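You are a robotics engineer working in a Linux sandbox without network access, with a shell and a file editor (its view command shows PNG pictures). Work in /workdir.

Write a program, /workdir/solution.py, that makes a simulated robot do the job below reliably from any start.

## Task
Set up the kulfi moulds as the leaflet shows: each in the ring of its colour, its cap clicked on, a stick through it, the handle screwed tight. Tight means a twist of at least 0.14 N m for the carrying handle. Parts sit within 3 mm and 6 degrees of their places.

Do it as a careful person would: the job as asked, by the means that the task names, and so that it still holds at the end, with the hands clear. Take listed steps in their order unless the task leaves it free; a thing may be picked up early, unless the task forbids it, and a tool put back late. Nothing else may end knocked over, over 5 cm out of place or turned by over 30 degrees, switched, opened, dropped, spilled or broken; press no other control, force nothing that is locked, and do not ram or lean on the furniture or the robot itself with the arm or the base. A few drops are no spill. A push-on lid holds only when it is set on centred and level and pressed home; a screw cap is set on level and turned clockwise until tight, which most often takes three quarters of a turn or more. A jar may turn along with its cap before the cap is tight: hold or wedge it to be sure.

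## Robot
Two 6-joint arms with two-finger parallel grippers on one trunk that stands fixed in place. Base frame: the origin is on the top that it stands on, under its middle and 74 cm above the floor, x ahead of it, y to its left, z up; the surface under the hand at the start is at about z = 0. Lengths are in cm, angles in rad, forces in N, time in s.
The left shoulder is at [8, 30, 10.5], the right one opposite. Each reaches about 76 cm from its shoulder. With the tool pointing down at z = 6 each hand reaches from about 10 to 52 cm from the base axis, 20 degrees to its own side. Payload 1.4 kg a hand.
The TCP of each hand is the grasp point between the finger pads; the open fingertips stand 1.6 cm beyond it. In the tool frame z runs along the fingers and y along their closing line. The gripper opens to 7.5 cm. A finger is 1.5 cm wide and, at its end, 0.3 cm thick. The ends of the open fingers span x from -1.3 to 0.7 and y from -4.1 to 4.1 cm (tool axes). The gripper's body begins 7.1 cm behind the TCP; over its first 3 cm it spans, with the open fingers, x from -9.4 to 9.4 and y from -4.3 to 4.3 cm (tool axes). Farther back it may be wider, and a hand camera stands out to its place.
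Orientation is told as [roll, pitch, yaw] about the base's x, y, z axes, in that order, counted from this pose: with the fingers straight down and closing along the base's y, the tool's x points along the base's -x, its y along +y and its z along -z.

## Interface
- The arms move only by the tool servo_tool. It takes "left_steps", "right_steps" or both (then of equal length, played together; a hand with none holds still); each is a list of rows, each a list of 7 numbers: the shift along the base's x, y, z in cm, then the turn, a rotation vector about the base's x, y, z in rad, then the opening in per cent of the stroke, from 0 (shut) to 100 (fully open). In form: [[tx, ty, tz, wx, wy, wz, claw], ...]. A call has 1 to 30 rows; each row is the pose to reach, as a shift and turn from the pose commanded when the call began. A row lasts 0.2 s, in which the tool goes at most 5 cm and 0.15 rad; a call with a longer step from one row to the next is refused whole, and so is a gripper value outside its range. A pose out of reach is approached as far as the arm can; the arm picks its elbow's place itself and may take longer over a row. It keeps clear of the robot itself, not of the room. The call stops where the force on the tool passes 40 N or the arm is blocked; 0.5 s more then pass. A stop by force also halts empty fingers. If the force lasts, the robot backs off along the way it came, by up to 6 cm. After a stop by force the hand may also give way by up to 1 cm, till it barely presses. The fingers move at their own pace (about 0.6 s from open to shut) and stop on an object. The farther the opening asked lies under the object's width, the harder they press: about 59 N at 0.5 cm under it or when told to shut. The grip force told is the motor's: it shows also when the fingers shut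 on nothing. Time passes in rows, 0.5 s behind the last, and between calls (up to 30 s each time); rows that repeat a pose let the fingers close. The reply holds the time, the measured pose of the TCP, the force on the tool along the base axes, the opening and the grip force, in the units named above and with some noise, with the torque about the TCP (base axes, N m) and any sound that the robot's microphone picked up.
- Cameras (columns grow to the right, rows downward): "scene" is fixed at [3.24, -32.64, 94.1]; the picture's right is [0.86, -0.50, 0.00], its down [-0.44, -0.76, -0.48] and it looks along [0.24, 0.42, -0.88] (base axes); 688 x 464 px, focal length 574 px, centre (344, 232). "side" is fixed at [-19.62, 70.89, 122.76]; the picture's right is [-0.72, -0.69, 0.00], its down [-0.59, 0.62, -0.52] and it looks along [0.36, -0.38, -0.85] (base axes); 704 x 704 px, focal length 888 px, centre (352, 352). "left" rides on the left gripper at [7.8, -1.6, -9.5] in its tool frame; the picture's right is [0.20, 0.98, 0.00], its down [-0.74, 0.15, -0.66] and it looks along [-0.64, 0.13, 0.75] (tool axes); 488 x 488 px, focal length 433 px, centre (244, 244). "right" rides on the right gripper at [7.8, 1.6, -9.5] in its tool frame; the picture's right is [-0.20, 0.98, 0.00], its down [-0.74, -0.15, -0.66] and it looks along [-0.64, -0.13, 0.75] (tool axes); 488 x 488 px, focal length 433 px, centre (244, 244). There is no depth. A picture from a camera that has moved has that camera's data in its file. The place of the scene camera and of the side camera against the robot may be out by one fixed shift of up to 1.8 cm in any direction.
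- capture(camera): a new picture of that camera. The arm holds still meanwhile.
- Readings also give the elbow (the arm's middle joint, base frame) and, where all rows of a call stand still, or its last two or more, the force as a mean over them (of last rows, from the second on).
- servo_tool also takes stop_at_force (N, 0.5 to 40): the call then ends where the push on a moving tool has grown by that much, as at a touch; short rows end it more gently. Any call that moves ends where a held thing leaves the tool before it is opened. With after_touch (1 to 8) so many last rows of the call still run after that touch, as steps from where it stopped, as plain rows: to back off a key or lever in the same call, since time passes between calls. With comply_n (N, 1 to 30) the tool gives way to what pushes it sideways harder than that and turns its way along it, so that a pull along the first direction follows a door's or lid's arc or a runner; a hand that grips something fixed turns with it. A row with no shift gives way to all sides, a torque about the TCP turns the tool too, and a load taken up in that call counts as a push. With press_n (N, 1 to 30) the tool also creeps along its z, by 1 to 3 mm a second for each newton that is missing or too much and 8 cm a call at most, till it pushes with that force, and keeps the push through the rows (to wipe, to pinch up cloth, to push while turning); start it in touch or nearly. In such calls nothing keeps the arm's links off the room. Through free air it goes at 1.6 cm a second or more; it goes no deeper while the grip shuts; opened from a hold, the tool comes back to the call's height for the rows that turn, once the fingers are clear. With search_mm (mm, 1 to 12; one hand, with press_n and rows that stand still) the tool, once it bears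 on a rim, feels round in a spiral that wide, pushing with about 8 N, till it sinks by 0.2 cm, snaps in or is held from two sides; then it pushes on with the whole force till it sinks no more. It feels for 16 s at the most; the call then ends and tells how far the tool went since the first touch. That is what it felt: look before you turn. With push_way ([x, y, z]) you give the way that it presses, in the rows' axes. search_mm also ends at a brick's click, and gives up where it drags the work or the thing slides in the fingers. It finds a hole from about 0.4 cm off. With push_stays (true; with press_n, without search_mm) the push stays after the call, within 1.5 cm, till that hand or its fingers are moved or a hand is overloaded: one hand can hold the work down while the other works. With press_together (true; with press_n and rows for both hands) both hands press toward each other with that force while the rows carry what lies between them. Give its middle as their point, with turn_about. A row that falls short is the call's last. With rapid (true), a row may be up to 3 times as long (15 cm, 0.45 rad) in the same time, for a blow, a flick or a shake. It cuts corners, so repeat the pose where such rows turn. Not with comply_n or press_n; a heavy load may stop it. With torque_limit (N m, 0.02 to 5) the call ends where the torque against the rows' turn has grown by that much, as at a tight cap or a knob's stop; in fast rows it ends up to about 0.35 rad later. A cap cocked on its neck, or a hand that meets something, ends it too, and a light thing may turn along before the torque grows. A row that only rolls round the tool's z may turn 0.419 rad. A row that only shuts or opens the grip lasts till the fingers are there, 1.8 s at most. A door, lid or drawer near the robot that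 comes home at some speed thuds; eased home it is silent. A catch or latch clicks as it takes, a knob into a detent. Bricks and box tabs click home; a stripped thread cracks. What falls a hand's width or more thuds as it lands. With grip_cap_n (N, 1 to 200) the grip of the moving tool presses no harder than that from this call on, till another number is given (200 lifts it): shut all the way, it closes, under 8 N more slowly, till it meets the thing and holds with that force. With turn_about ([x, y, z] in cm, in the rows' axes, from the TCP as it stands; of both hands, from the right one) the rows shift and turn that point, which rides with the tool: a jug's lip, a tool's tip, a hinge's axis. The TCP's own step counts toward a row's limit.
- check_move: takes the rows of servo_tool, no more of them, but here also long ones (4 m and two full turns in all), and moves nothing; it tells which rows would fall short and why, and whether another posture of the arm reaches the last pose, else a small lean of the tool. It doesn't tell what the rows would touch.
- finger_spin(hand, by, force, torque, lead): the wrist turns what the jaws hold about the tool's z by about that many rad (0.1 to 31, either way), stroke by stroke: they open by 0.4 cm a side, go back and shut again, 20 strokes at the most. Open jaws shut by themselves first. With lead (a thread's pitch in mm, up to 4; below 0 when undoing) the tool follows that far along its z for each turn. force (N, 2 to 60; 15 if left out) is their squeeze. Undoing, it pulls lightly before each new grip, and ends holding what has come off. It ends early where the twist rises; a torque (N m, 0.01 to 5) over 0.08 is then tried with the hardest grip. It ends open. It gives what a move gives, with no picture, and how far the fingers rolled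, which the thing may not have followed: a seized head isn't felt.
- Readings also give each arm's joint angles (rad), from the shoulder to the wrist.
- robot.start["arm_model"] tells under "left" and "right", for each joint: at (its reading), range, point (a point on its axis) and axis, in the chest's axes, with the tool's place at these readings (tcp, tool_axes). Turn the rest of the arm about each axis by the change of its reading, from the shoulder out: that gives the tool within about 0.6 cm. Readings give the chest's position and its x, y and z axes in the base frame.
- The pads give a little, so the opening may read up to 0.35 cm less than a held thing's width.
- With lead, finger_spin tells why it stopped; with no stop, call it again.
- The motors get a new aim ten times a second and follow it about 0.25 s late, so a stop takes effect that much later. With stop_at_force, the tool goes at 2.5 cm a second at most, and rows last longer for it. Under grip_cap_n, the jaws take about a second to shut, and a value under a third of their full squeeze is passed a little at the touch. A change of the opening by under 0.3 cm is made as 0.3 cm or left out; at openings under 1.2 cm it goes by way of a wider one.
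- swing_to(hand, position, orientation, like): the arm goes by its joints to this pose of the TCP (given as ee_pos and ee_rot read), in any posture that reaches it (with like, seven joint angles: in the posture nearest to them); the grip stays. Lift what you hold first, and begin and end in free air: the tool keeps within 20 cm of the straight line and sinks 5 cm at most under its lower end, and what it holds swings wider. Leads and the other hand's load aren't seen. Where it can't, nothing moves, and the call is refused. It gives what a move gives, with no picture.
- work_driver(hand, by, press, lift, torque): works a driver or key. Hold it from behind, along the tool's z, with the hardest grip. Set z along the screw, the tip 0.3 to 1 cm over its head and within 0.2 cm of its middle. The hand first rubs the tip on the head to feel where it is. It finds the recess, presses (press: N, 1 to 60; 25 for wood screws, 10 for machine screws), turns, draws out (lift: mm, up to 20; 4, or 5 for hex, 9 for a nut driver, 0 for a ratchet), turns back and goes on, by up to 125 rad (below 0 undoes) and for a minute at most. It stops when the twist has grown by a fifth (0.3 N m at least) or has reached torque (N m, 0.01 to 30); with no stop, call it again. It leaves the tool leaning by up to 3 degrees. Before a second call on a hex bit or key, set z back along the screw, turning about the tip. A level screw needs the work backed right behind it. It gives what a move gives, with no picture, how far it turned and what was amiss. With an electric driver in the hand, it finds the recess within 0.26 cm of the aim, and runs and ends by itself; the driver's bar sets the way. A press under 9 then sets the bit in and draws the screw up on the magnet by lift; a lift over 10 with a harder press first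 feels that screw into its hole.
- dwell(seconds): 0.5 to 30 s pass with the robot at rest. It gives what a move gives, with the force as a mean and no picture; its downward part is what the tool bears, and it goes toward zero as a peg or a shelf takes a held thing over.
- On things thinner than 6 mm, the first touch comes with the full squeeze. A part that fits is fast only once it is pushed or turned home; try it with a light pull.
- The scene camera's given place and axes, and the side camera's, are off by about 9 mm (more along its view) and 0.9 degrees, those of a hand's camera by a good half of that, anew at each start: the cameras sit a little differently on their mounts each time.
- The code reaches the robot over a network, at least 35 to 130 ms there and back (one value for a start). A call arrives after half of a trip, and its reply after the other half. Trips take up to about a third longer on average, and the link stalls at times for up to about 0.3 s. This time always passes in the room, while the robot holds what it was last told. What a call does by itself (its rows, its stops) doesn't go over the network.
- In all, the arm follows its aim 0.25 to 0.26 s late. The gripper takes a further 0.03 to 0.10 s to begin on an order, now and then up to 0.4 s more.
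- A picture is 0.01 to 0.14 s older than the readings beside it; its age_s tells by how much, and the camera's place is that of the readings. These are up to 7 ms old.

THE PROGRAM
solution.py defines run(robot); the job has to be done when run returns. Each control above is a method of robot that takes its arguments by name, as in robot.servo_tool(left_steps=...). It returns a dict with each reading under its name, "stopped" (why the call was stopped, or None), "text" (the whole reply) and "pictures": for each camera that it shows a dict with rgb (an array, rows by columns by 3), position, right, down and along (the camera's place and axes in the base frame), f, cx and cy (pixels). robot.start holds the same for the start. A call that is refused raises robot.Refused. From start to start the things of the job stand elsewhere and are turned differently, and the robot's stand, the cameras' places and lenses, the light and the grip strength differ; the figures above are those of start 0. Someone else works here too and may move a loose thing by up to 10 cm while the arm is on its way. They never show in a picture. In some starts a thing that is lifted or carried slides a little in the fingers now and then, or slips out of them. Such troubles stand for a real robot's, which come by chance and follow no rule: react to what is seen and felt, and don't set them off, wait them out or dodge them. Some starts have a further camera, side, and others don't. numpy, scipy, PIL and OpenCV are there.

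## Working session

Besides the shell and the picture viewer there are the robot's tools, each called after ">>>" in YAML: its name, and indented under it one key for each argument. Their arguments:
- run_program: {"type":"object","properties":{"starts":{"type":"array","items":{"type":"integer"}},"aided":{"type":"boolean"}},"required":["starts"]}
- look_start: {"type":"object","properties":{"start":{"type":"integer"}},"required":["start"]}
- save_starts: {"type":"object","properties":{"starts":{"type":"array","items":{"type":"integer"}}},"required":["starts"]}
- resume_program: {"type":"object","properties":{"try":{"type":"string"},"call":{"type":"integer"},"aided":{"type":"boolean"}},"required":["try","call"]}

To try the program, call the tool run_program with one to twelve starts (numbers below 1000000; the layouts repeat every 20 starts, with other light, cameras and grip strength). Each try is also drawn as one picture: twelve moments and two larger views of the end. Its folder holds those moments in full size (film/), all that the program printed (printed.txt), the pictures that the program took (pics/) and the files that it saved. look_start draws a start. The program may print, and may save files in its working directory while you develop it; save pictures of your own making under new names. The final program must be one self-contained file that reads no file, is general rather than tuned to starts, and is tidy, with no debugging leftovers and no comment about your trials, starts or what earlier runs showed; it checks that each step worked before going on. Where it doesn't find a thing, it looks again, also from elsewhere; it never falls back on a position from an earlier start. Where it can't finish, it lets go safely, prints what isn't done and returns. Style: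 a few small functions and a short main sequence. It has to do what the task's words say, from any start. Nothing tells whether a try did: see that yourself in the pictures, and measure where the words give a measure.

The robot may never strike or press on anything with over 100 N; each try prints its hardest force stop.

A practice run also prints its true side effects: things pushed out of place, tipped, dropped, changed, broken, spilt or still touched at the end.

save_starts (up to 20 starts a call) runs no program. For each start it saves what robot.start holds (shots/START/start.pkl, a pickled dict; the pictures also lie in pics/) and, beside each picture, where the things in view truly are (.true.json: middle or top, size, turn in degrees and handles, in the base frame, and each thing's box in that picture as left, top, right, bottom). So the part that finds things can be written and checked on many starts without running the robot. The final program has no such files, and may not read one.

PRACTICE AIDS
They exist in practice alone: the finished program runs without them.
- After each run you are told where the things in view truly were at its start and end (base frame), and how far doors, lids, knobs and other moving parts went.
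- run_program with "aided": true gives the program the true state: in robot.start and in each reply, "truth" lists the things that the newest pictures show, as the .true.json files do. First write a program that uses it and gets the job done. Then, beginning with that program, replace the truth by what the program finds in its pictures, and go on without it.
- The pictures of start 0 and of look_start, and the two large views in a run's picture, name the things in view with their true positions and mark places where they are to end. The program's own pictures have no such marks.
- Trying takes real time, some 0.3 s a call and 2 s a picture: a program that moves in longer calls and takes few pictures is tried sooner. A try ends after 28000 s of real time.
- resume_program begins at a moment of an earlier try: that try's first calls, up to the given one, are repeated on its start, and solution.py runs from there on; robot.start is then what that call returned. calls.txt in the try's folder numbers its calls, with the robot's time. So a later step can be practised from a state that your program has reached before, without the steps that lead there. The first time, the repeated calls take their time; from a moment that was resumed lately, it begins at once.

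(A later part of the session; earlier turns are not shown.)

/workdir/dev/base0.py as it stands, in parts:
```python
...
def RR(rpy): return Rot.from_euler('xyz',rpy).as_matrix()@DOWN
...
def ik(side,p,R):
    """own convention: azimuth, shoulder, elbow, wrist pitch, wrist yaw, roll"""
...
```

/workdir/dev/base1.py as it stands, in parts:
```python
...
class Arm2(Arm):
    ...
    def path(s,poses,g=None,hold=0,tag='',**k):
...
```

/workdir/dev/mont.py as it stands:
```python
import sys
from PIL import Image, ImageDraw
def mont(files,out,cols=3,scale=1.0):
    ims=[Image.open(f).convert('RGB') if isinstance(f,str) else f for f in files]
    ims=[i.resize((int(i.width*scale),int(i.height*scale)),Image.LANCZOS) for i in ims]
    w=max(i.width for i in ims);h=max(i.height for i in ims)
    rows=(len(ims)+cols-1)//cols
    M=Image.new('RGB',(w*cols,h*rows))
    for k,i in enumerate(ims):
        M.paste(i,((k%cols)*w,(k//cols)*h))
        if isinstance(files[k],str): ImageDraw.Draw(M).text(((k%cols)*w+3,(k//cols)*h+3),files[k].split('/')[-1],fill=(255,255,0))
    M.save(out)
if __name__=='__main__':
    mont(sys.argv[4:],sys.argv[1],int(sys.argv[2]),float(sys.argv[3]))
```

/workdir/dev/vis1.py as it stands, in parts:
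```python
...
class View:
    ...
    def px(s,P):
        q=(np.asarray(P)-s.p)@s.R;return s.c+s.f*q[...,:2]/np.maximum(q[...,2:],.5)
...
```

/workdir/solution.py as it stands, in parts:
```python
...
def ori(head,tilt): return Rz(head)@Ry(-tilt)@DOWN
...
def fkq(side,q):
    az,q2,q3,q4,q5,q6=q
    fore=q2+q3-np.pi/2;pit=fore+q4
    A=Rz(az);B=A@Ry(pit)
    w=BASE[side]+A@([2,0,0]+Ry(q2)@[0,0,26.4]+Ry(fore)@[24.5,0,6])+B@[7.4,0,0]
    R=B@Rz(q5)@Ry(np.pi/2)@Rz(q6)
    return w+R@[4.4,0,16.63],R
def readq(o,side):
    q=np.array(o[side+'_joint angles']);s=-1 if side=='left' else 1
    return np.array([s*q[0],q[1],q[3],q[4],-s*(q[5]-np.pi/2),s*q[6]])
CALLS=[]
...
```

View /workdir/v/m.png

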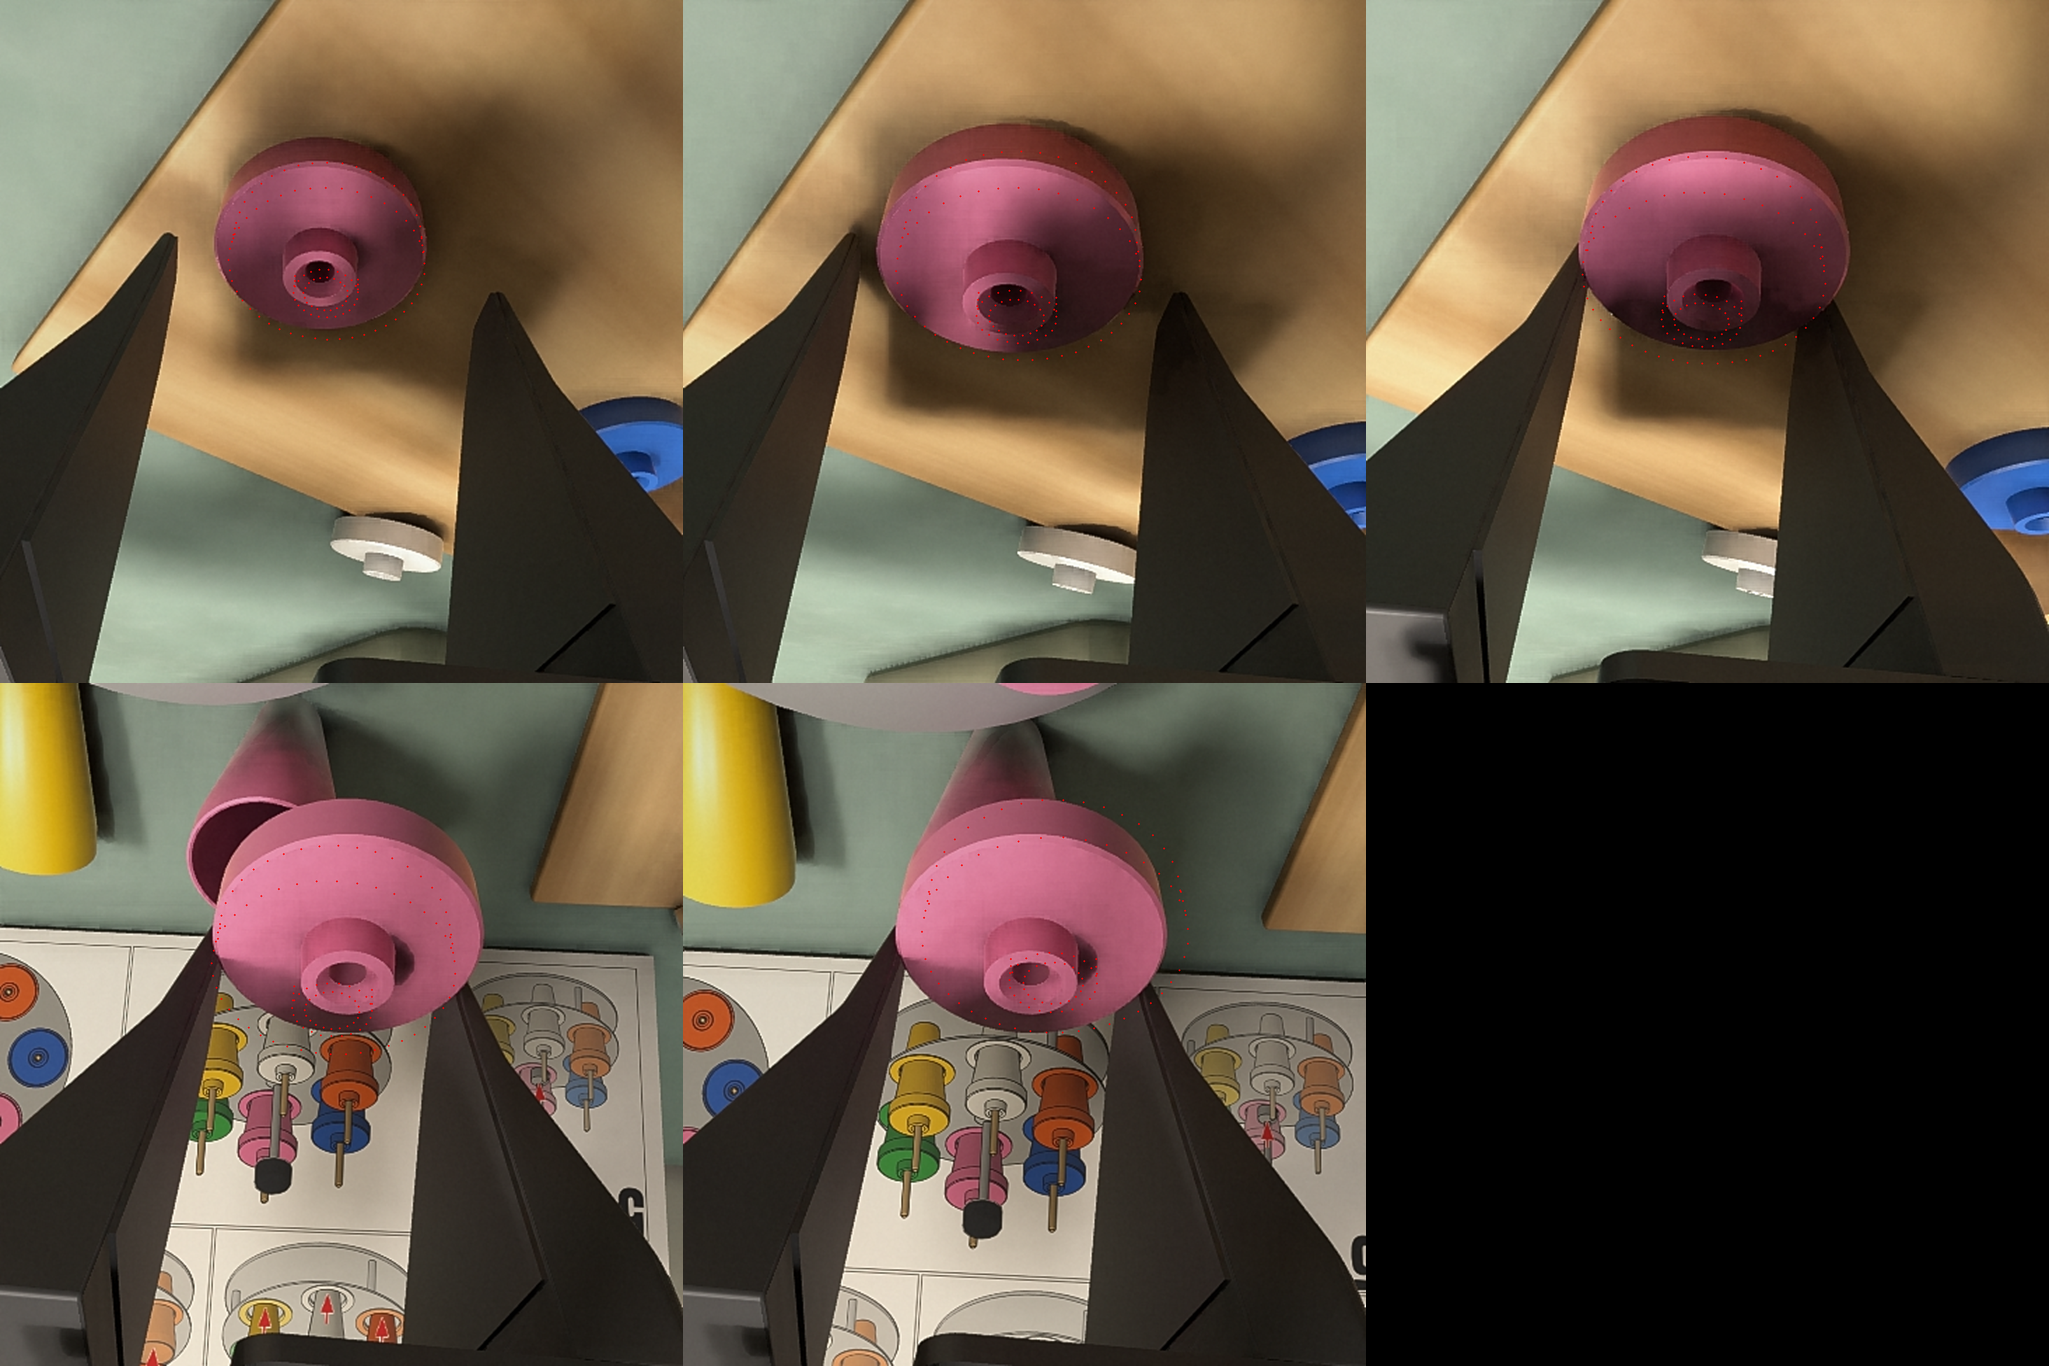

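```bash
cd /workdir; ls shots/1 shots/1/pics; python3 - <<'E'
import sys;sys.path.insert(0,'dev')
import pickle,numpy as np
from mont import *
ims=[]
for s in range(20):
    if s==10: continue
    st=pickle.load(open(f'shots/{s}/start.pkl','rb'))
    p=st['pictures']['scene'];im=Image.fromarray(p['rgb']);ImageDraw.Draw(im).text((3,3),str(s),fill=(255,255,0));ims.append(im)
    print(s,list(st['pictures']),np.round(p['position']),p['rgb'].shape,round(p['f']),st['pictures']['left']['rgb'].shape,round(st['pictures']['left']['f']))
mont(ims[1:13],'v/m.png',3,.95)
E
```

```text
shots/1:
pics
start.pkl

shots/1/pics:
000_left.json
000_left.png
000_left.true.json
000_right.json
000_right.png
000_right.true.json
000_scene.json
000_scene.png
000_scene.true.json
000_side.json
000_side.png
000_side.true.json
0 ['scene', 'right', 'left', 'side'] [  3. -33.  94.] (464, 688, 3) 574 (488, 488, 3) 433
1 ['scene', 'right', 'left', 'side'] [-23.  46.  69.] (464, 688, 3) 576 (488, 488, 3) 433
2 ['scene', 'right', 'left', 'side'] [ -3. -28.  90.] (464, 688, 3) 572 (488, 488, 3) 433
3 ['scene', 'right', 'left', 'side'] [ 54. -35.  88.] (464, 688, 3) 627 (488, 488, 3) 433
4 ['scene', 'right', 'left', 'side'] [-18.  74. 123.] (464, 688, 3) 637 (488, 488, 3) 433
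5 ['scene', 'right', 'left', 'side'] [  3. -84.  87.] (464, 688, 3) 637 (488, 488, 3) 433
6 ['scene', 'right', 'left', 'side'] [-19. -39.  74.] (464, 688, 3) 576 (488, 488, 3) 433
7 ['scene', 'right', 'left', 'side'] [-26.  72.  72.] (464, 688, 3) 473 (488, 488, 3) 433
8 ['scene', 'right', 'left', 'side'] [ 23. -48.  82.] (464, 688, 3) 511 (488, 488, 3) 433
9 ['scene', 'right', 'left', 'side'] [-17. -38.  80.] (464, 688, 3) 610 (488, 488, 3) 433
11 ['scene', 'right', 'left', 'side'] [-26. -33.  79.] (464, 688, 3) 596 (488, 488, 3) 433
12 ['scene', 'right', 'left', 'side'] [ -9.  70. 118.] (464, 688, 3) 632 (488, 488, 3) 433
13 ['scene', 'right', 'left', 'side'] [ -1. -35.  89.] (464, 688, 3) 558 (488, 488, 3) 433
14 ['scene', 'right', 'left', 'side'] [  -4. -115.  109.] (464, 688, 3) 637 (488, 488, 3) 433
15 ['scene', 'right', 'left', 'side'] [ -9.  76. 120.] (464, 688, 3) 594 (488, 488, 3) 433
16 ['scene', 'right', 'left', 'side'] [-17. -24.  85.] (464, 688, 3) 549 (488, 488, 3) 433
17 ['scene', 'right', 'left', 'side'] [-12. -38.  79.] (464, 688, 3) 512 (488, 488, 3) 433
18 ['scene', 'right', 'left', 'side'] [-39. -61.  97.] (464, 688, 3) 637 (488, 488, 3) 433
19 ['scene', 'right', 'left', 'side'] [-20. -37.  77.] (464, 688, 3) 570 (488, 488, 3) 433
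```

View /workdir/v/m.png

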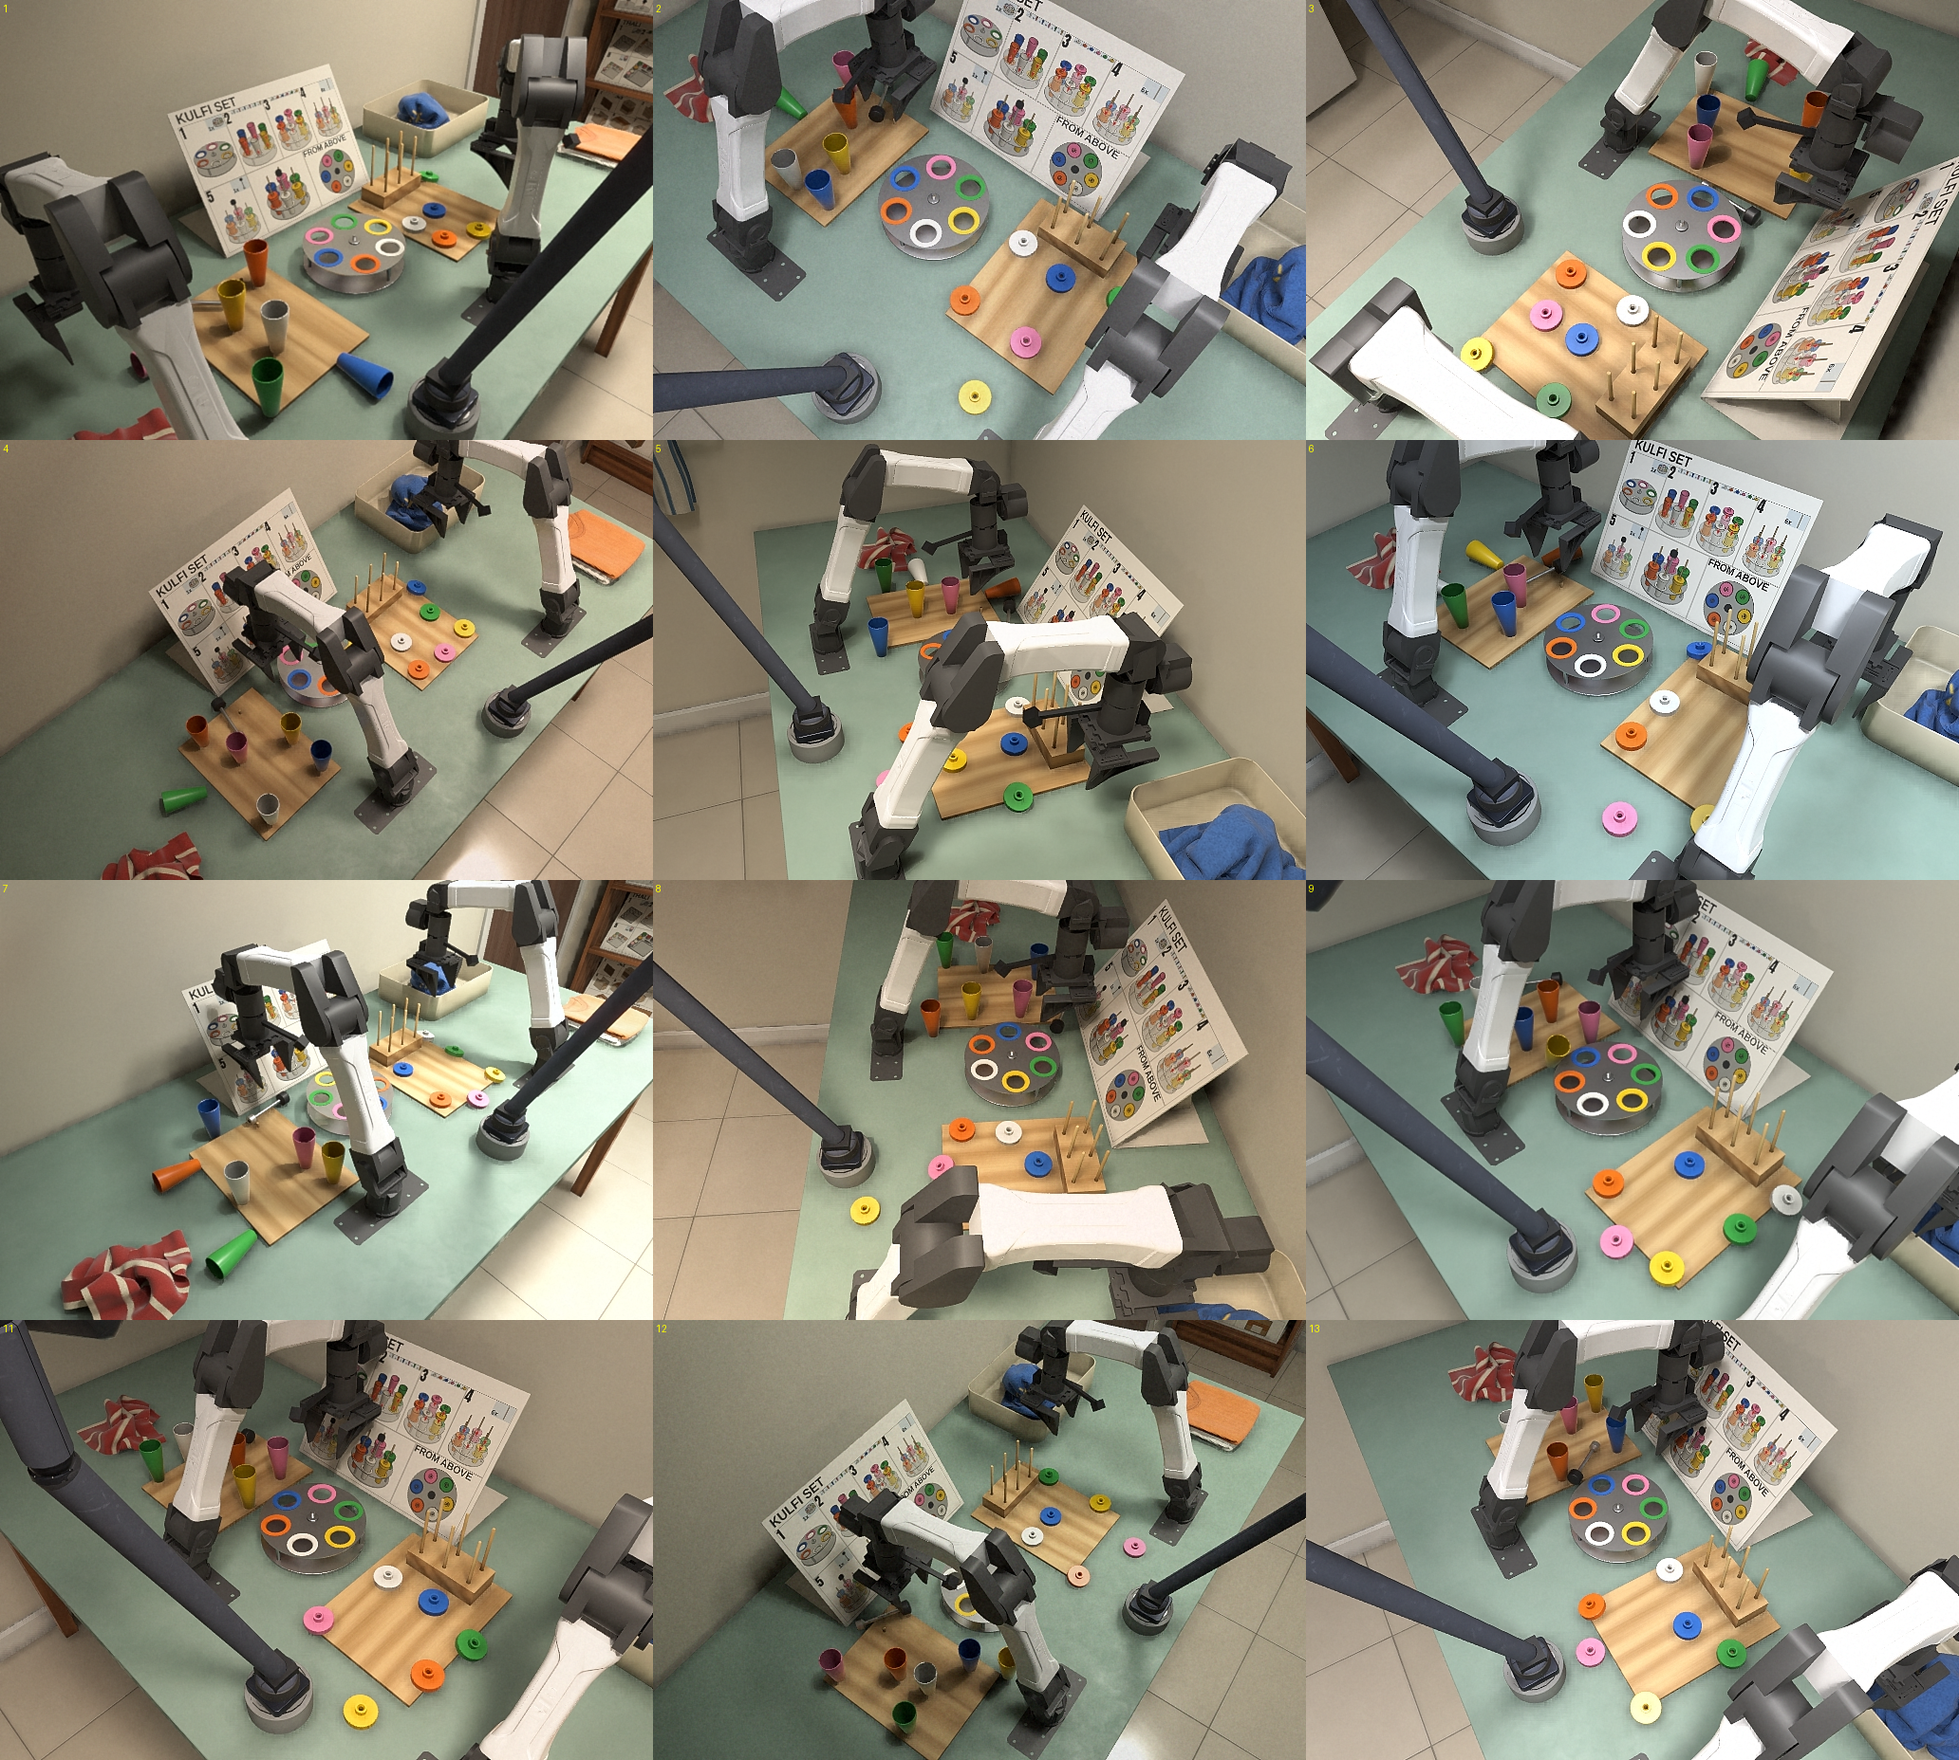

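```bash
cd /workdir; cat dev/lag.py; ls runs/*/calls.pkl; cat > dev/dyn.py <<'E'
import sys;sys.path.insert(0,'dev')
from base0 import *
from scipy.optimize import least_squares
import glob
def seqs(f,side):
    C=pickle.load(open(f,'rb'));o=C[0][2];p=np.array(o[side+'_ee_pos']);R=RR(o[side+'_ee_rot']);q0=ik(side,p,R)
    T=[0];Q=[q0];obs=[]
    for n,k,o in C[1:]:
        if 'time_s' not in o or side+'_ee_pos' not in o: continue
        rows=k.get(side+'_steps')
        if rows:
            if o['stopped'] or 'reach' in o['text']: break
            t1=o['time_s']-.5;t0=t1-.2*len(rows)
            if abs(rows[0][6]-(seqs.g if hasattr(seqs,'g') else 100))>0 and len(rows)==1 and not any(rows[0][:6]): seqs.g=rows[0][6];continue
            T.append(max(t0,T[-1]+.01));Q.append(Q[-1])
            for i,r in enumerate(rows):
                T.append(t0+.2*(i+1));Q.append(ik(side,p+r[:3],Rot.from_rotvec(r[3:6]).as_matrix()@R))
            p=p+r[:3];R=Rot.from_rotvec(r[3:6]).as_matrix()@R
            obs.append((o['time_s'],ik(side,np.array(o[side+'_ee_pos']),RR(o[side+'_ee_rot']))))
    return np.array(T),np.array(Q),obs
S=[seqs(f,s) for f in glob.glob('runs/*/calls.pkl') for s in('left','right')]
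S=[s for s in S if len(s[2])>3];print([len(s[2]) for s in S])
def sim(x,j):
    dl,tau,fr,bias=x;out=[]
    for T,Q,obs in S:
        t=np.arange(0,obs[-1][0]+.1,.02);c=np.interp(t-dl,T,Q[:,j])+bias;q=np.zeros(len(t));v=c[0];a=1-np.exp(-.02/tau)
        for i,ci in enumerate(c.tolist()):
            e=ci-v
            if e>fr: v+=a*(e-fr)
            elif e<-fr: v+=a*(e+fr)
            q[i]=v
        out+=[np.interp(tt,t,q)-qq[j] for tt,qq in obs]
    return np.array(out)
for j in range(6):
    r=least_squares(lambda x:np.r_[sim(x,j)*1e3,(x[0]-.17)*30],[.17,.15,.01,0],x_scale=[.05,.05,.002,.002],loss='soft_l1',f_scale=3,bounds=([0,.02,0,-.05],[.5,.5,.05,.05]))
    print(j,r.x.round(4),'rms',r.fun[:-1].std().round(2),'mad',np.median(abs(r.fun[:-1])).round(2))
E
python3 dev/dyn.py
```

```text
import sys;sys.path.insert(0,'dev')
from base0 import *
np.set_printoptions(precision=1,suppress=True,linewidth=200,formatter={'float':lambda v:f'{v:5.0f}'})
C=pickle.load(open(f'runs/{sys.argv[1]}/calls.pkl','rb'));side=sys.argv[2]
o=C[0][2];p=np.array(o[side+'_ee_pos']);R=RR(o[side+'_ee_rot']);qp=ik(side,p,R);qm=qp
for n,a,o in C[1:]:
    if n!='servo_tool' or side+'_steps' not in a: continue
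    rows=np.array(a[side+'_steps']);Q=[qp]+[ik(side,p+r[:3],Rot.from_rotvec(r[3:6]).as_matrix()@R) for r in rows]
    p=p+rows[-1,:3];R=Rot.from_rotvec(rows[-1,3:6]).as_matrix()@R;qp=Q[-1]
    q=ik(side,np.array(o[side+'_ee_pos']),RR(o[side+'_ee_rot']))
    print(f"{o['time_s']:5.1f} n={len(rows):2d} last",(Q[-1]-Q[-2])*1e3,'moved',(q-qm)*1e3,'cmd-q',(qp-q)*1e3);qm=q
runs/005_start0/calls.pkl
runs/005_start2/calls.pkl
runs/006_start0/calls.pkl
[49, 51, 51, 51, 51]
0 [0.17  0.02  0.005 0.   ] rms 4.12 mad 2.65
1 [0.138 0.094 0.01  0.001] rms 5.44 mad 2.9
2 [0.168 0.045 0.015 0.002] rms 6.92 mad 3.12
3 [0.26  0.187 0.014 0.   ] rms 13.54 mad 2.41
4 [ 0.089  0.274  0.011 -0.001] rms 3.68 mad 2.44
5 [0.068 0.258 0.009 0.   ] rms 3.85 mad 2.8
```

```bash
cd /workdir; cat > dev/t2.py <<'E'
import sys;sys.path.insert(0,'dev')
from vis1 import *
from base0 import RR,ik,fkq
from mont import *
ims=[]
for s,cam,side in((5,'scene','right'),(3,'scene','left'),(8,'scene','left'),(1,'scene','left'),(4,'scene','right'),(7,'scene','left')):
    st=pickle.load(open(f'shots/{s}/start.pkl','rb'));v=View(st['pictures'][cam])
    p=np.array(st[side+'_ee_pos']);R=RR(st[side+'_ee_rot'])
    c=v.px(p+R@[-1,0,-10]);k=3;im=cv2.resize(np.clip((v.rgb/255.)**.6*255,0,255).astype(np.uint8),None,fx=k,fy=k,interpolation=cv2.INTER_CUBIC)
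    def line(a,b,col):
        u=((v.px(p+np.array([a,b])@R.T)+.5)*k).astype(int);cv2.line(im,tuple(u[0].tolist()),tuple(u[1].tolist()),col,1)
    for z in(-7.1,):
        C=[(-9.4,-4.3,z),(.7,-4.3,z),(.7,4.3,z),(-9.4,4.3,z)]
        for i in range(4): line(C[i],C[(i+1)%4],(255,0,0))
    line((0,0,0),(0,0,-7.1),(0,255,0));line((-4.4,0,-7.1),(-4.4,0,-16.6),(0,255,255));line((0,-3.75,1.6),(0,3.75,1.6),(0,255,0))
    y=-1.6 if side=='left' else 1.6
    line((7.8,y,-9.5),(-1.5,y,-13),(255,255,0))
    x0,y0=(c*k-[330,300]).astype(int);ims.append(Image.fromarray(im).crop((x0,y0,x0+660,y0+600)))
mont(ims,'v/m.png',3,1)
E
python3 dev/t2.py
```

```text
(no output)
```

View /workdir/v/m.png

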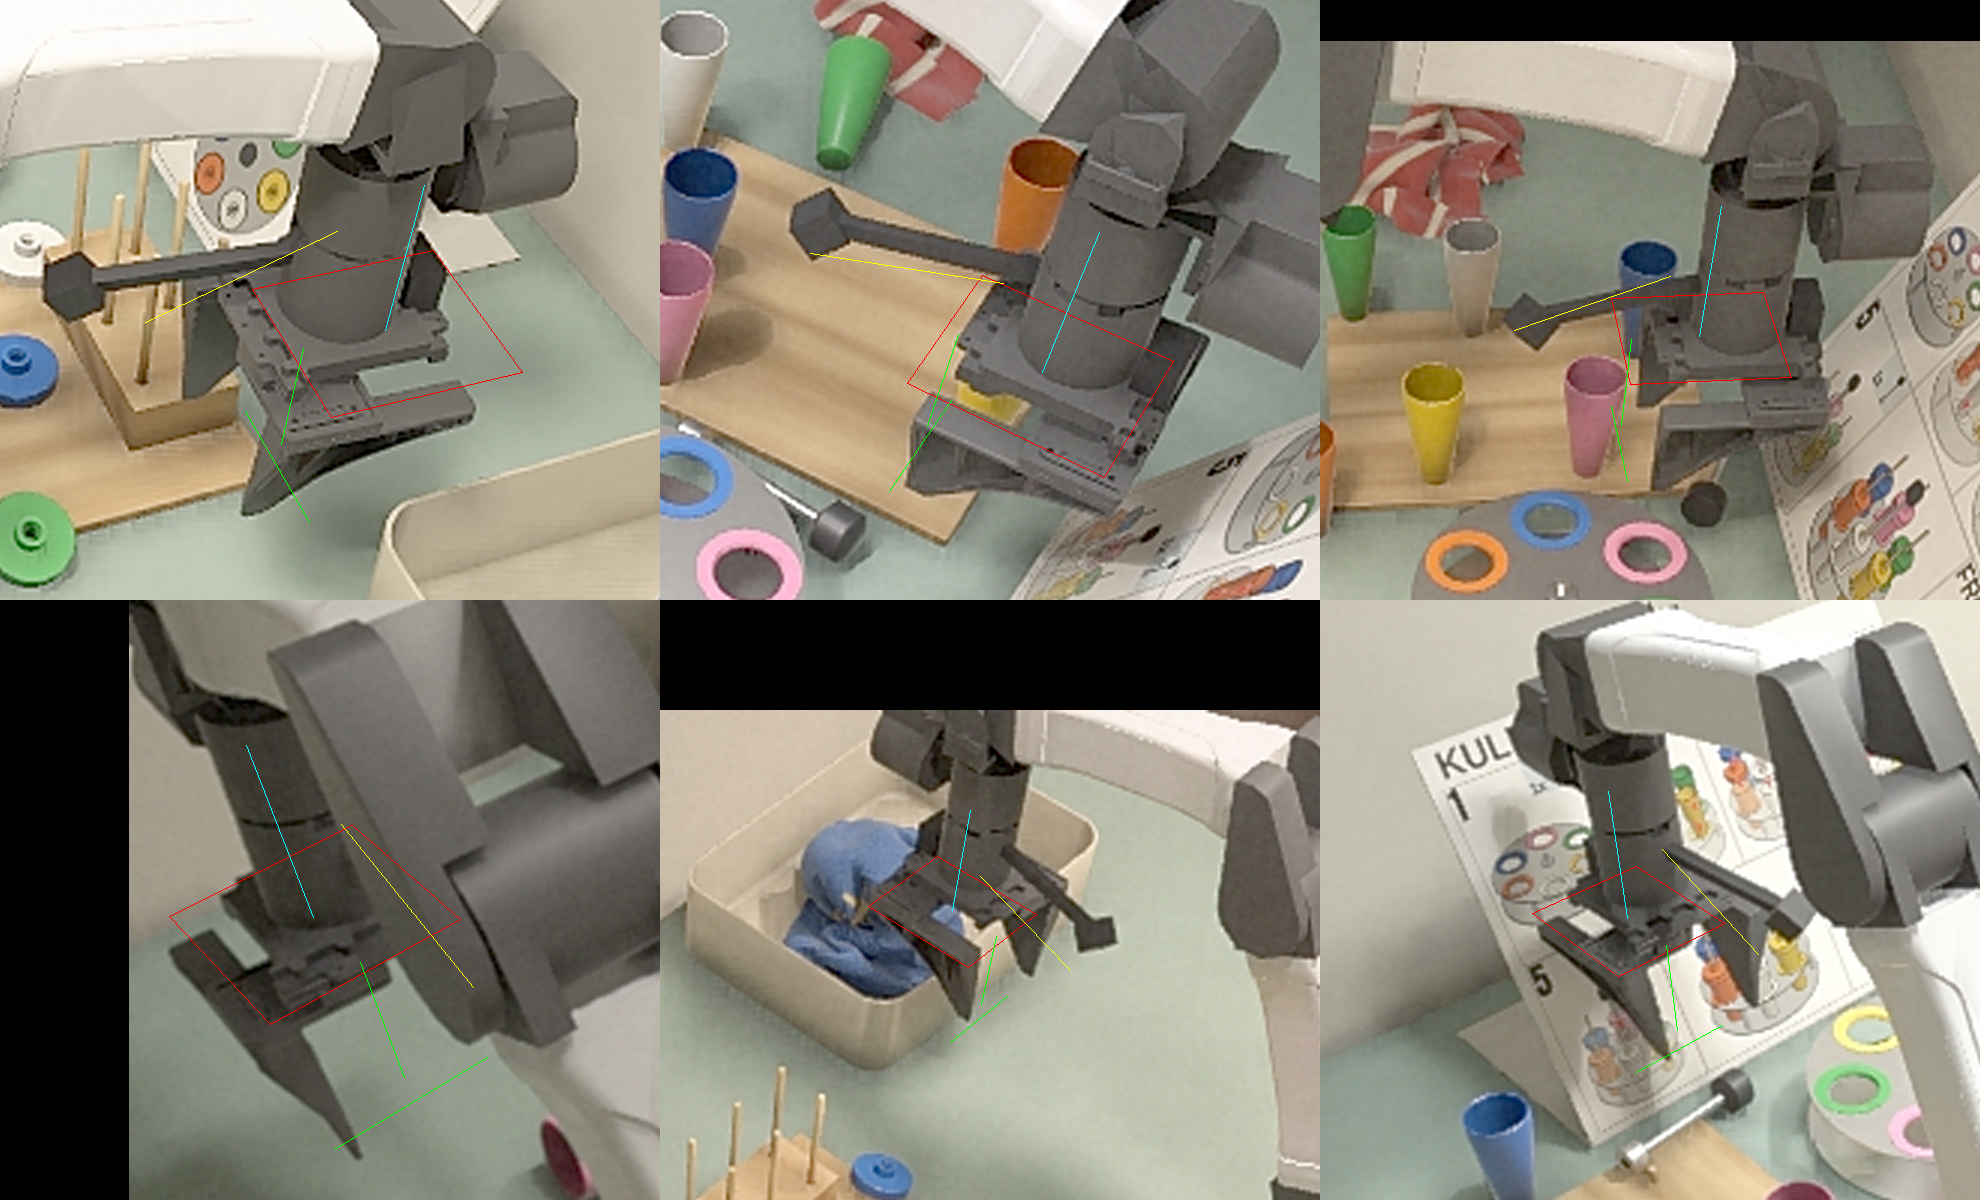

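```bash
mkdir -p /workdir/src; cd /workdir; cat > src/10_geometry.py <<'E'
"""Sets up the kulfi moulds: moulds into their rings, caps on, sticks in, handle screwed tight.

Lengths are in cm and angles in rad. A pose is a 4 x 4 matrix in the base frame.
"""
import cv2
import numpy as np
from scipy.optimize import linear_sum_assignment
from scipy.spatial.transform import Rotation

UP = np.array([0.0, 0.0, 1.0])
DEG = np.pi / 180


# ---------------------------------------------------------------- geometry

def unit(v):
    return v / np.maximum(np.linalg.norm(v, axis=-1, keepdims=True), 1e-12)


def shift(p):
    p = np.asarray(p, float)
    pose = np.tile(np.eye(4), p.shape[:-1] + (1, 1))
    pose[..., :3, 3] = p
    return pose


def turn(axis, angle):
    """Rotation about the x (0), y (1) or z (2) axis."""
    angle = np.asarray(angle, float)
    i, j = (axis + 1) % 3, (axis + 2) % 3
    pose = np.tile(np.eye(4), angle.shape + (1, 1))
    pose[..., i, i] = pose[..., j, j] = np.cos(angle)
    pose[..., j, i], pose[..., i, j] = np.sin(angle), -np.sin(angle)
    return pose


def twist(x):
    """The pose that a shift and a rotation vector make."""
    pose = np.eye(4)
    pose[:3, :3], pose[:3, 3] = cv2.Rodrigues(np.array(x[3:6], float))[0], x[:3]
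    return pose


def rotvec(pose):
    return Rotation.from_matrix(pose[..., :3, :3]).as_rotvec()


def pos(pose):
    return pose[..., :3, 3]


def apply(pose, points):
    return points @ np.swapaxes(pose[..., :3, :3], -1, -2) + pos(pose)[..., None, :]


def inv(pose):
    return np.linalg.inv(pose)


def standing(p, axis=UP):
    """The pose at p whose z points along axis."""
    normal = np.cross(UP, axis)
    return twist([*p, *(unit(normal + [1e-9, 0, 0]) * np.arctan2(np.linalg.norm(normal), axis[2]))])


def hand_pose(heading, tilt):
    """Tool axes with the camera behind the fingers, which point down and by tilt along the heading."""
    return turn(2, heading) @ turn(1, np.pi - np.asarray(tilt))


def between(a, b, shares):
    """Poses on the straight line from a to b."""
    w = rotvec(b @ inv(a))
    poses = np.array([twist([0, 0, 0, *(w * s)]) @ a for s in shares])
    poses[:, :3, 3] = pos(a) + np.outer(shares, pos(b) - pos(a))
    return poses


# ---------------------------------------------------------------- kinematics

SHOULDER = {"left": np.array([6.0, 30.0, 10.5]), "right": np.array([6.0, -30.0, 10.5])}
LOWER = np.array([-2.58, -1.53, 0.035, -1.535, -1.535, -2.059])
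UPPER = np.array([2.58, 2.059, 3.054, 1.535, 1.535, 2.059])
UPPER_ARM, FOREARM, WRIST, HAND = 26.4, np.array([24.5, 0, 6.0]), 7.4, np.array([4.4, 0, 16.63])


def links(side, q):
    """Frames of the shoulder, elbow, wrist pitch joint, wrist centre and tool."""
    shoulder = shift(SHOULDER[side]) @ turn(2, q[..., 0]) @ shift([2, 0, 0]) @ turn(1, q[..., 1])
    elbow = shoulder @ shift(UPPER_ARM * UP) @ turn(1, q[..., 2] - np.pi / 2)
    pitch = elbow @ shift(FOREARM) @ turn(1, q[..., 3])
    wrist = pitch @ shift([WRIST, 0, 0])
    tool = wrist @ turn(2, q[..., 4]) @ turn(1, np.pi / 2) @ turn(2, q[..., 5]) @ shift(HAND)
    return shoulder, elbow, pitch, wrist, tool


def forward(side, q):
    return links(side, q)[-1]


def inverse(side, pose):
    """Joint angles for tool poses; they lie outside the limits where a pose is out of reach."""
    x, z = pose[..., :3, 0], pose[..., :3, 2]
    w = pos(pose) - pose[..., :3, :3] @ HAND - SHOULDER[side]
    azimuth = np.arctan2(w[..., 1], w[..., 0])
    out = turn(2, azimuth)[..., :3, 0]
    pitch = np.arctan2(-z[..., 2], (z * out).sum(-1))
    yaw = np.arcsin(np.clip((z * np.cross(UP, out)).sum(-1), -1, 1))
    r = np.hypot(w[..., 0], w[..., 1]) - 2 - WRIST * np.cos(pitch)
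    h = w[..., 2] + WRIST * np.sin(pitch)
    d = np.hypot(r, h)
    lean = np.arctan2(r, h) - np.arccos(np.clip((UPPER_ARM**2 + d**2 - FOREARM @ FOREARM) / (2 * UPPER_ARM * d), -1, 1))
    fore = np.arctan2(UPPER_ARM * np.cos(lean) - h, r - UPPER_ARM * np.sin(lean)) + np.arctan2(FOREARM[2], FOREARM[0])
    elbow = np.where(d < UPPER_ARM + np.linalg.norm(FOREARM) - 0.5, fore - lean + np.pi / 2, -1.0)
    back = -np.sin(pitch)[..., None] * out - np.cos(pitch)[..., None] * UP
    roll = np.arctan2((np.cross(back, x) * z).sum(-1), (back * x).sum(-1))
    return np.stack([azimuth, lean, elbow, pitch - fore, yaw, roll], -1)


def joint_room(q):
    return np.minimum(q - LOWER, UPPER - q).min(-1)
E
cat > src/20_arm.py <<'E'


# ---------------------------------------------------------------- arms

FRICTION = np.array([5, 10, 15, 14, 11, 10]) * 1e-3    # how far each joint stops short of its command
WRIST_LEAD = np.array([0, 0, 0, 0.85, 0.85, 0.85])     # rows by which the slower joints are led
FULL_OPENING = 7.5


class Failed(Exception):
    """A step did not work."""


class Arm:
    """One arm. Its poses are true ones: the readings, corrected by the calibrated joint offsets."""

    def __init__(self, robot, side):
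        self.robot, self.side = robot, side
        self.offset = np.zeros(6)
        self.opening = FULL_OPENING
        self.note(robot.start)
        self.aim = self.read

    def note(self, reply):
        side = self.side
        pose = shift(reply[side + "_ee_pos"])
        pose[:3, :3] = Rotation.from_euler("xyz", reply[side + "_ee_rot"]).as_matrix()
        self.read = inverse(side, pose @ turn(1, np.pi))
        self.width = reply[side + "_grip_width"]
        self.force = np.array(reply[side + "_force"])
        self.reply = reply

    @property
    def q(self):
        return self.read + self.offset

    @property
    def pose(self):
        return forward(self.side, self.q)

    def send(self, commands, **options):
        """Plays commanded joint angles as rows, in as many calls as it takes. False if it was stopped."""
        poses = [forward(self.side, self.aim)]
        for pose in forward(self.side, np.array(commands)):
            n = int(max(np.linalg.norm(pos(pose) - pos(poses[-1])) / 4.9, np.linalg.norm(rotvec(pose @ inv(poses[-1]))) / 0.147)) + 1
            poses.extend(between(poses[-1], pose, np.arange(1, n + 1) / n))
        for first in range(0, len(poses) - 1, 30):
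            start, part = poses[first], np.array(poses[first + 1:first + 31])
            claw = np.full(len(part), 100 * self.opening / FULL_OPENING)
            rows = np.c_[pos(part) - pos(start), rotvec(part @ inv(start)), claw].tolist()
            self.note(self.robot.servo_tool(**{self.side + "_steps": rows}, **options))
            if self.reply["stopped"] or "reach" in self.reply["text"]:
                self.aim = self.read
                return False
        self.aim = commands[-1]
        return True

    def follow(self, path, rest=1, **options):
        """Moves through true joint angles, one a row, making up for friction and for the slow wrist."""
        path = np.clip(path - self.offset, LOWER, UPPER)
        path = np.vstack([self.read, path, path[-1]])
        slack, commands = np.clip(self.aim - self.read, -1.6 * FRICTION, 1.6 * FRICTION), []
        for before, now, after in zip(path, path[1:], path[2:]):
            way = np.sign(now - before)
            slack = np.where(abs(now - before) > 6e-4, way * np.maximum(way * slack, 0.85 * FRICTION), slack)
            commands.append(now + slack + WRIST_LEAD * (after - before) / 2 * (len(path) > 3))
        commands += [path[-1] + slack] * rest
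        return self.send(np.clip(commands, LOWER - 0.02, UPPER + 0.02), **options)

    def line(self, goal, step=3.0, rest=1, **options):
        """Moves the tool straight to goal, easing in and out."""
        start = self.pose
        n = int(max(np.linalg.norm(pos(goal) - pos(start)) / step, np.linalg.norm(rotvec(goal @ inv(start))) / 0.09)) + 1
        shares = np.arange(1, n + 1) / n
        shares = shares - np.sin(2 * np.pi * shares) / (4 * np.pi)
        path = inverse(self.side, between(start, goal, shares))
        if joint_room(path - self.offset).min() < -0.03:
            raise Failed("a straight move leaves the arm's reach")
        return self.follow(path, rest if n > 1 else 0, **options)

    def settle(self, goal, point=(0, 0, 0), within=0.1, tries=4):
        """Nudges the tool until the point that rides with it is where goal has it."""
        point = np.array([point], float)
        for _ in range(tries):
            if np.linalg.norm(apply(self.pose, point) - apply(goal, point)) < within:
                break
            self.line(goal)

    def grip(self, opening, force=None):
        self.opening = opening
        self.send([self.aim], **({"grip_cap_n": force} if force else {}))
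E
cat > dev/xp.py <<'E'


# ---------------------------------------------------------------- experiment helpers
import pickle,time
np.set_printoptions(precision=2,suppress=True,linewidth=160)
LOG=[];CALLS=[]
class Proxy:
    def __init__(s,r): s._r=r;s.start=r.start;s.Refused=r.Refused;CALLS.append(('start',{},{k:v for k,v in r.start.items() if k!='pictures'}));s.last=r.start;s.tag=''
    def __getattr__(s,n):
        def f(**k):
            o=getattr(s._r,n)(**k);CALLS.append((n,k,{a:b for a,b in o.items() if a!='pictures'}))
            if n=='capture': LOG.append(dict(cam=k['camera'],tag=s.tag,pic=o['pictures'][k['camera']],read={a:b for a,b in s.last.items() if a not in('pictures','truth')},truth=o.get('truth'),call=len(CALLS)-1))
            else:
                s.last=o
                extra=[l for l in o['text'].split('\n') if l and not l.startswith(('left_','right_','chest','time_s','left joints','right joints'))]
                if extra or o['stopped']: print('   ##',len(CALLS)-1,o['stopped'],extra)
            return o
        return f
def save(): pickle.dump(LOG,open('log.pkl','wb'));pickle.dump(CALLS,open('calls.pkl','wb'))
def snap(robot,cam,tag=''):
    robot.tag=tag;o=robot.capture(camera=cam);return {t['name']:t for t in o.get('truth') or []},o
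def say(A,tag): print(len(CALLS)-1,f"t={A.reply['time_s']:.0f}",tag,pos(A.pose),'F',A.force,'w',A.width,A.reply[A.side+'_finger_force'])
def find(robot,name,cams=('left','scene','side'),near=None):
    for c in cams:
        _,o=snap(robot,c,name)
        L=[t for t in o.get('truth') or [] if name in t['name']]
        if near is not None: L=[t for t in L if np.linalg.norm(np.array(t['centre'][:2])-near[:2])<4]
        if L:
            t=L[0];print('      T',len(LOG)-1,t['name'],t['centre'],'tilt',t['tilt'],t['foot_top_z']);return t
    print('      not listed',name)
def P(p,h,t): return shift(p)@hand_pose(h*DEG,t*DEG)
def run(robot):
    robot=Proxy(robot)
    try: work(robot)
    finally: save()
E
cat > dev/e4.py <<'E'
def work(robot):
    L=Arm(robot,'left');L.offset=np.radians([-1.803,-1.236,1.414,-1.545,2.09,1.643])
    L.line(P([37,29,19],0,20))
    seat={}
    for name,m,h,k,h2 in(('yellow',[29.4,38.2,0],10,4,-30),('pink',[42.9,55.9,0],35,0,-10)):
        m=np.array(m)
        L.line(P(pos(L.pose)*[1,1,0]+20*UP,h,30));L.opening=6.4;L.line(P(m+17*UP,h,25));say(L,'above')
        g=P(m+8.4*UP,h,25);L.line(g,2);say(L,'down');L.settle(g,within=.15);say(L,'fine')
        L.grip(0,15);L.line(P(m+19.5*UP,h,25));say(L,'up')
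        L.line(P([33,23,19.5],h2,25))
        st=find(robot,'kulfi stand',('scene','side'));print(st)
        a=np.radians(30+60*k);ring=np.array([st['centre'][0]+7*np.cos(a),st['centre'][1]+7*np.sin(a),0])
        p=ring+14*UP;L.line(P(ring+19.5*UP,h2,25));L.line(P(p,h2,25));L.settle(P(p,h2,25))
        t=find(robot,name+' kulfi');p=pos(L.pose)+(ring-t['centre'])*[1,1,0];L.settle(P(p,h2,25));find(robot,name+' kulfi')
        p[2]=10;L.line(P(p,h2,25),2);say(L,'half');find(robot,name+' kulfi')
        p[2]=8.4;L.line(P(p,h2,25),1);say(L,'in');find(robot,name+' kulfi')
        L.grip(5.8);t=find(robot,name+' kulfi');seat[name]=np.array(t['centre']);p[2]=17;L.line(P(p,h2,25));find(robot,name+' kulfi')
    c=np.array([21.7,-3.5,0])
    L.opening=6.8;L.line(P(c+16*UP,-60,10));L.line(P(c+6.5*UP,-60,10));find(robot,'pink mould cap')
    c=c+[-.3,.5,0]
    g=P(c+2.6*UP,-60,10);L.line(g,2);L.settle(g,within=.12);say(L,'at cap');find(robot,'pink mould cap')
    L.grip(0,25);L.line(P(c+15*UP,-60,10));p=seat['pink']*[1,1,0]+15*UP;L.line(P(p,-10,10));p[2]=12.5;L.line(P(p,-10,10));L.settle(P(p,-10,10))
    for i in range(2):
        t=find(robot,'pink mould cap');p=pos(L.pose)+(seat['pink']-t['centre'])*[1,1,0];L.settle(P(p,-10,10),within=.06);say(L,'over')
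    t=find(robot,'pink mould cap')
    for i in range(8):
        p[2]-=.5;L.line(P(p,-10,10));say(L,'press');
        if i%2: find(robot,'pink mould cap')
E
cat src/10_geometry.py src/20_arm.py dev/xp.py dev/e4.py > solution.py; python3 - <<'E'
import sys;sys.path.insert(0,'dev')
import solution as S,base0 as B,numpy as np,pickle
q=np.array([.3,.4,1.3,1.2,.3,-.5]);T=S.forward('left',q);p,R=B.fkq('left',q);print(abs(T[:3,3]-p).max(),abs(T[:3,:3]-R).max(),S.inverse('left',T),abs(S.hand_pose(.3,.4)[:3,:3]-B.ori(.3,.4)).max())
class Rb: start=pickle.load(open('shots/0/start.pkl','rb'))
A=S.Arm(Rb,'left');print(A.read,B.readq(Rb.start,'left'))
E
```

```text
7.105427357601002e-15 4.440892098500626e-16 [ 0.3  0.4  1.3  1.2  0.3 -0.5] 1.1102230246251565e-16
[-0.009  0.439  1.33   1.382 -0.011 -0.012] [-0.009  0.44   1.33   1.382 -0.011 -0.012]
```

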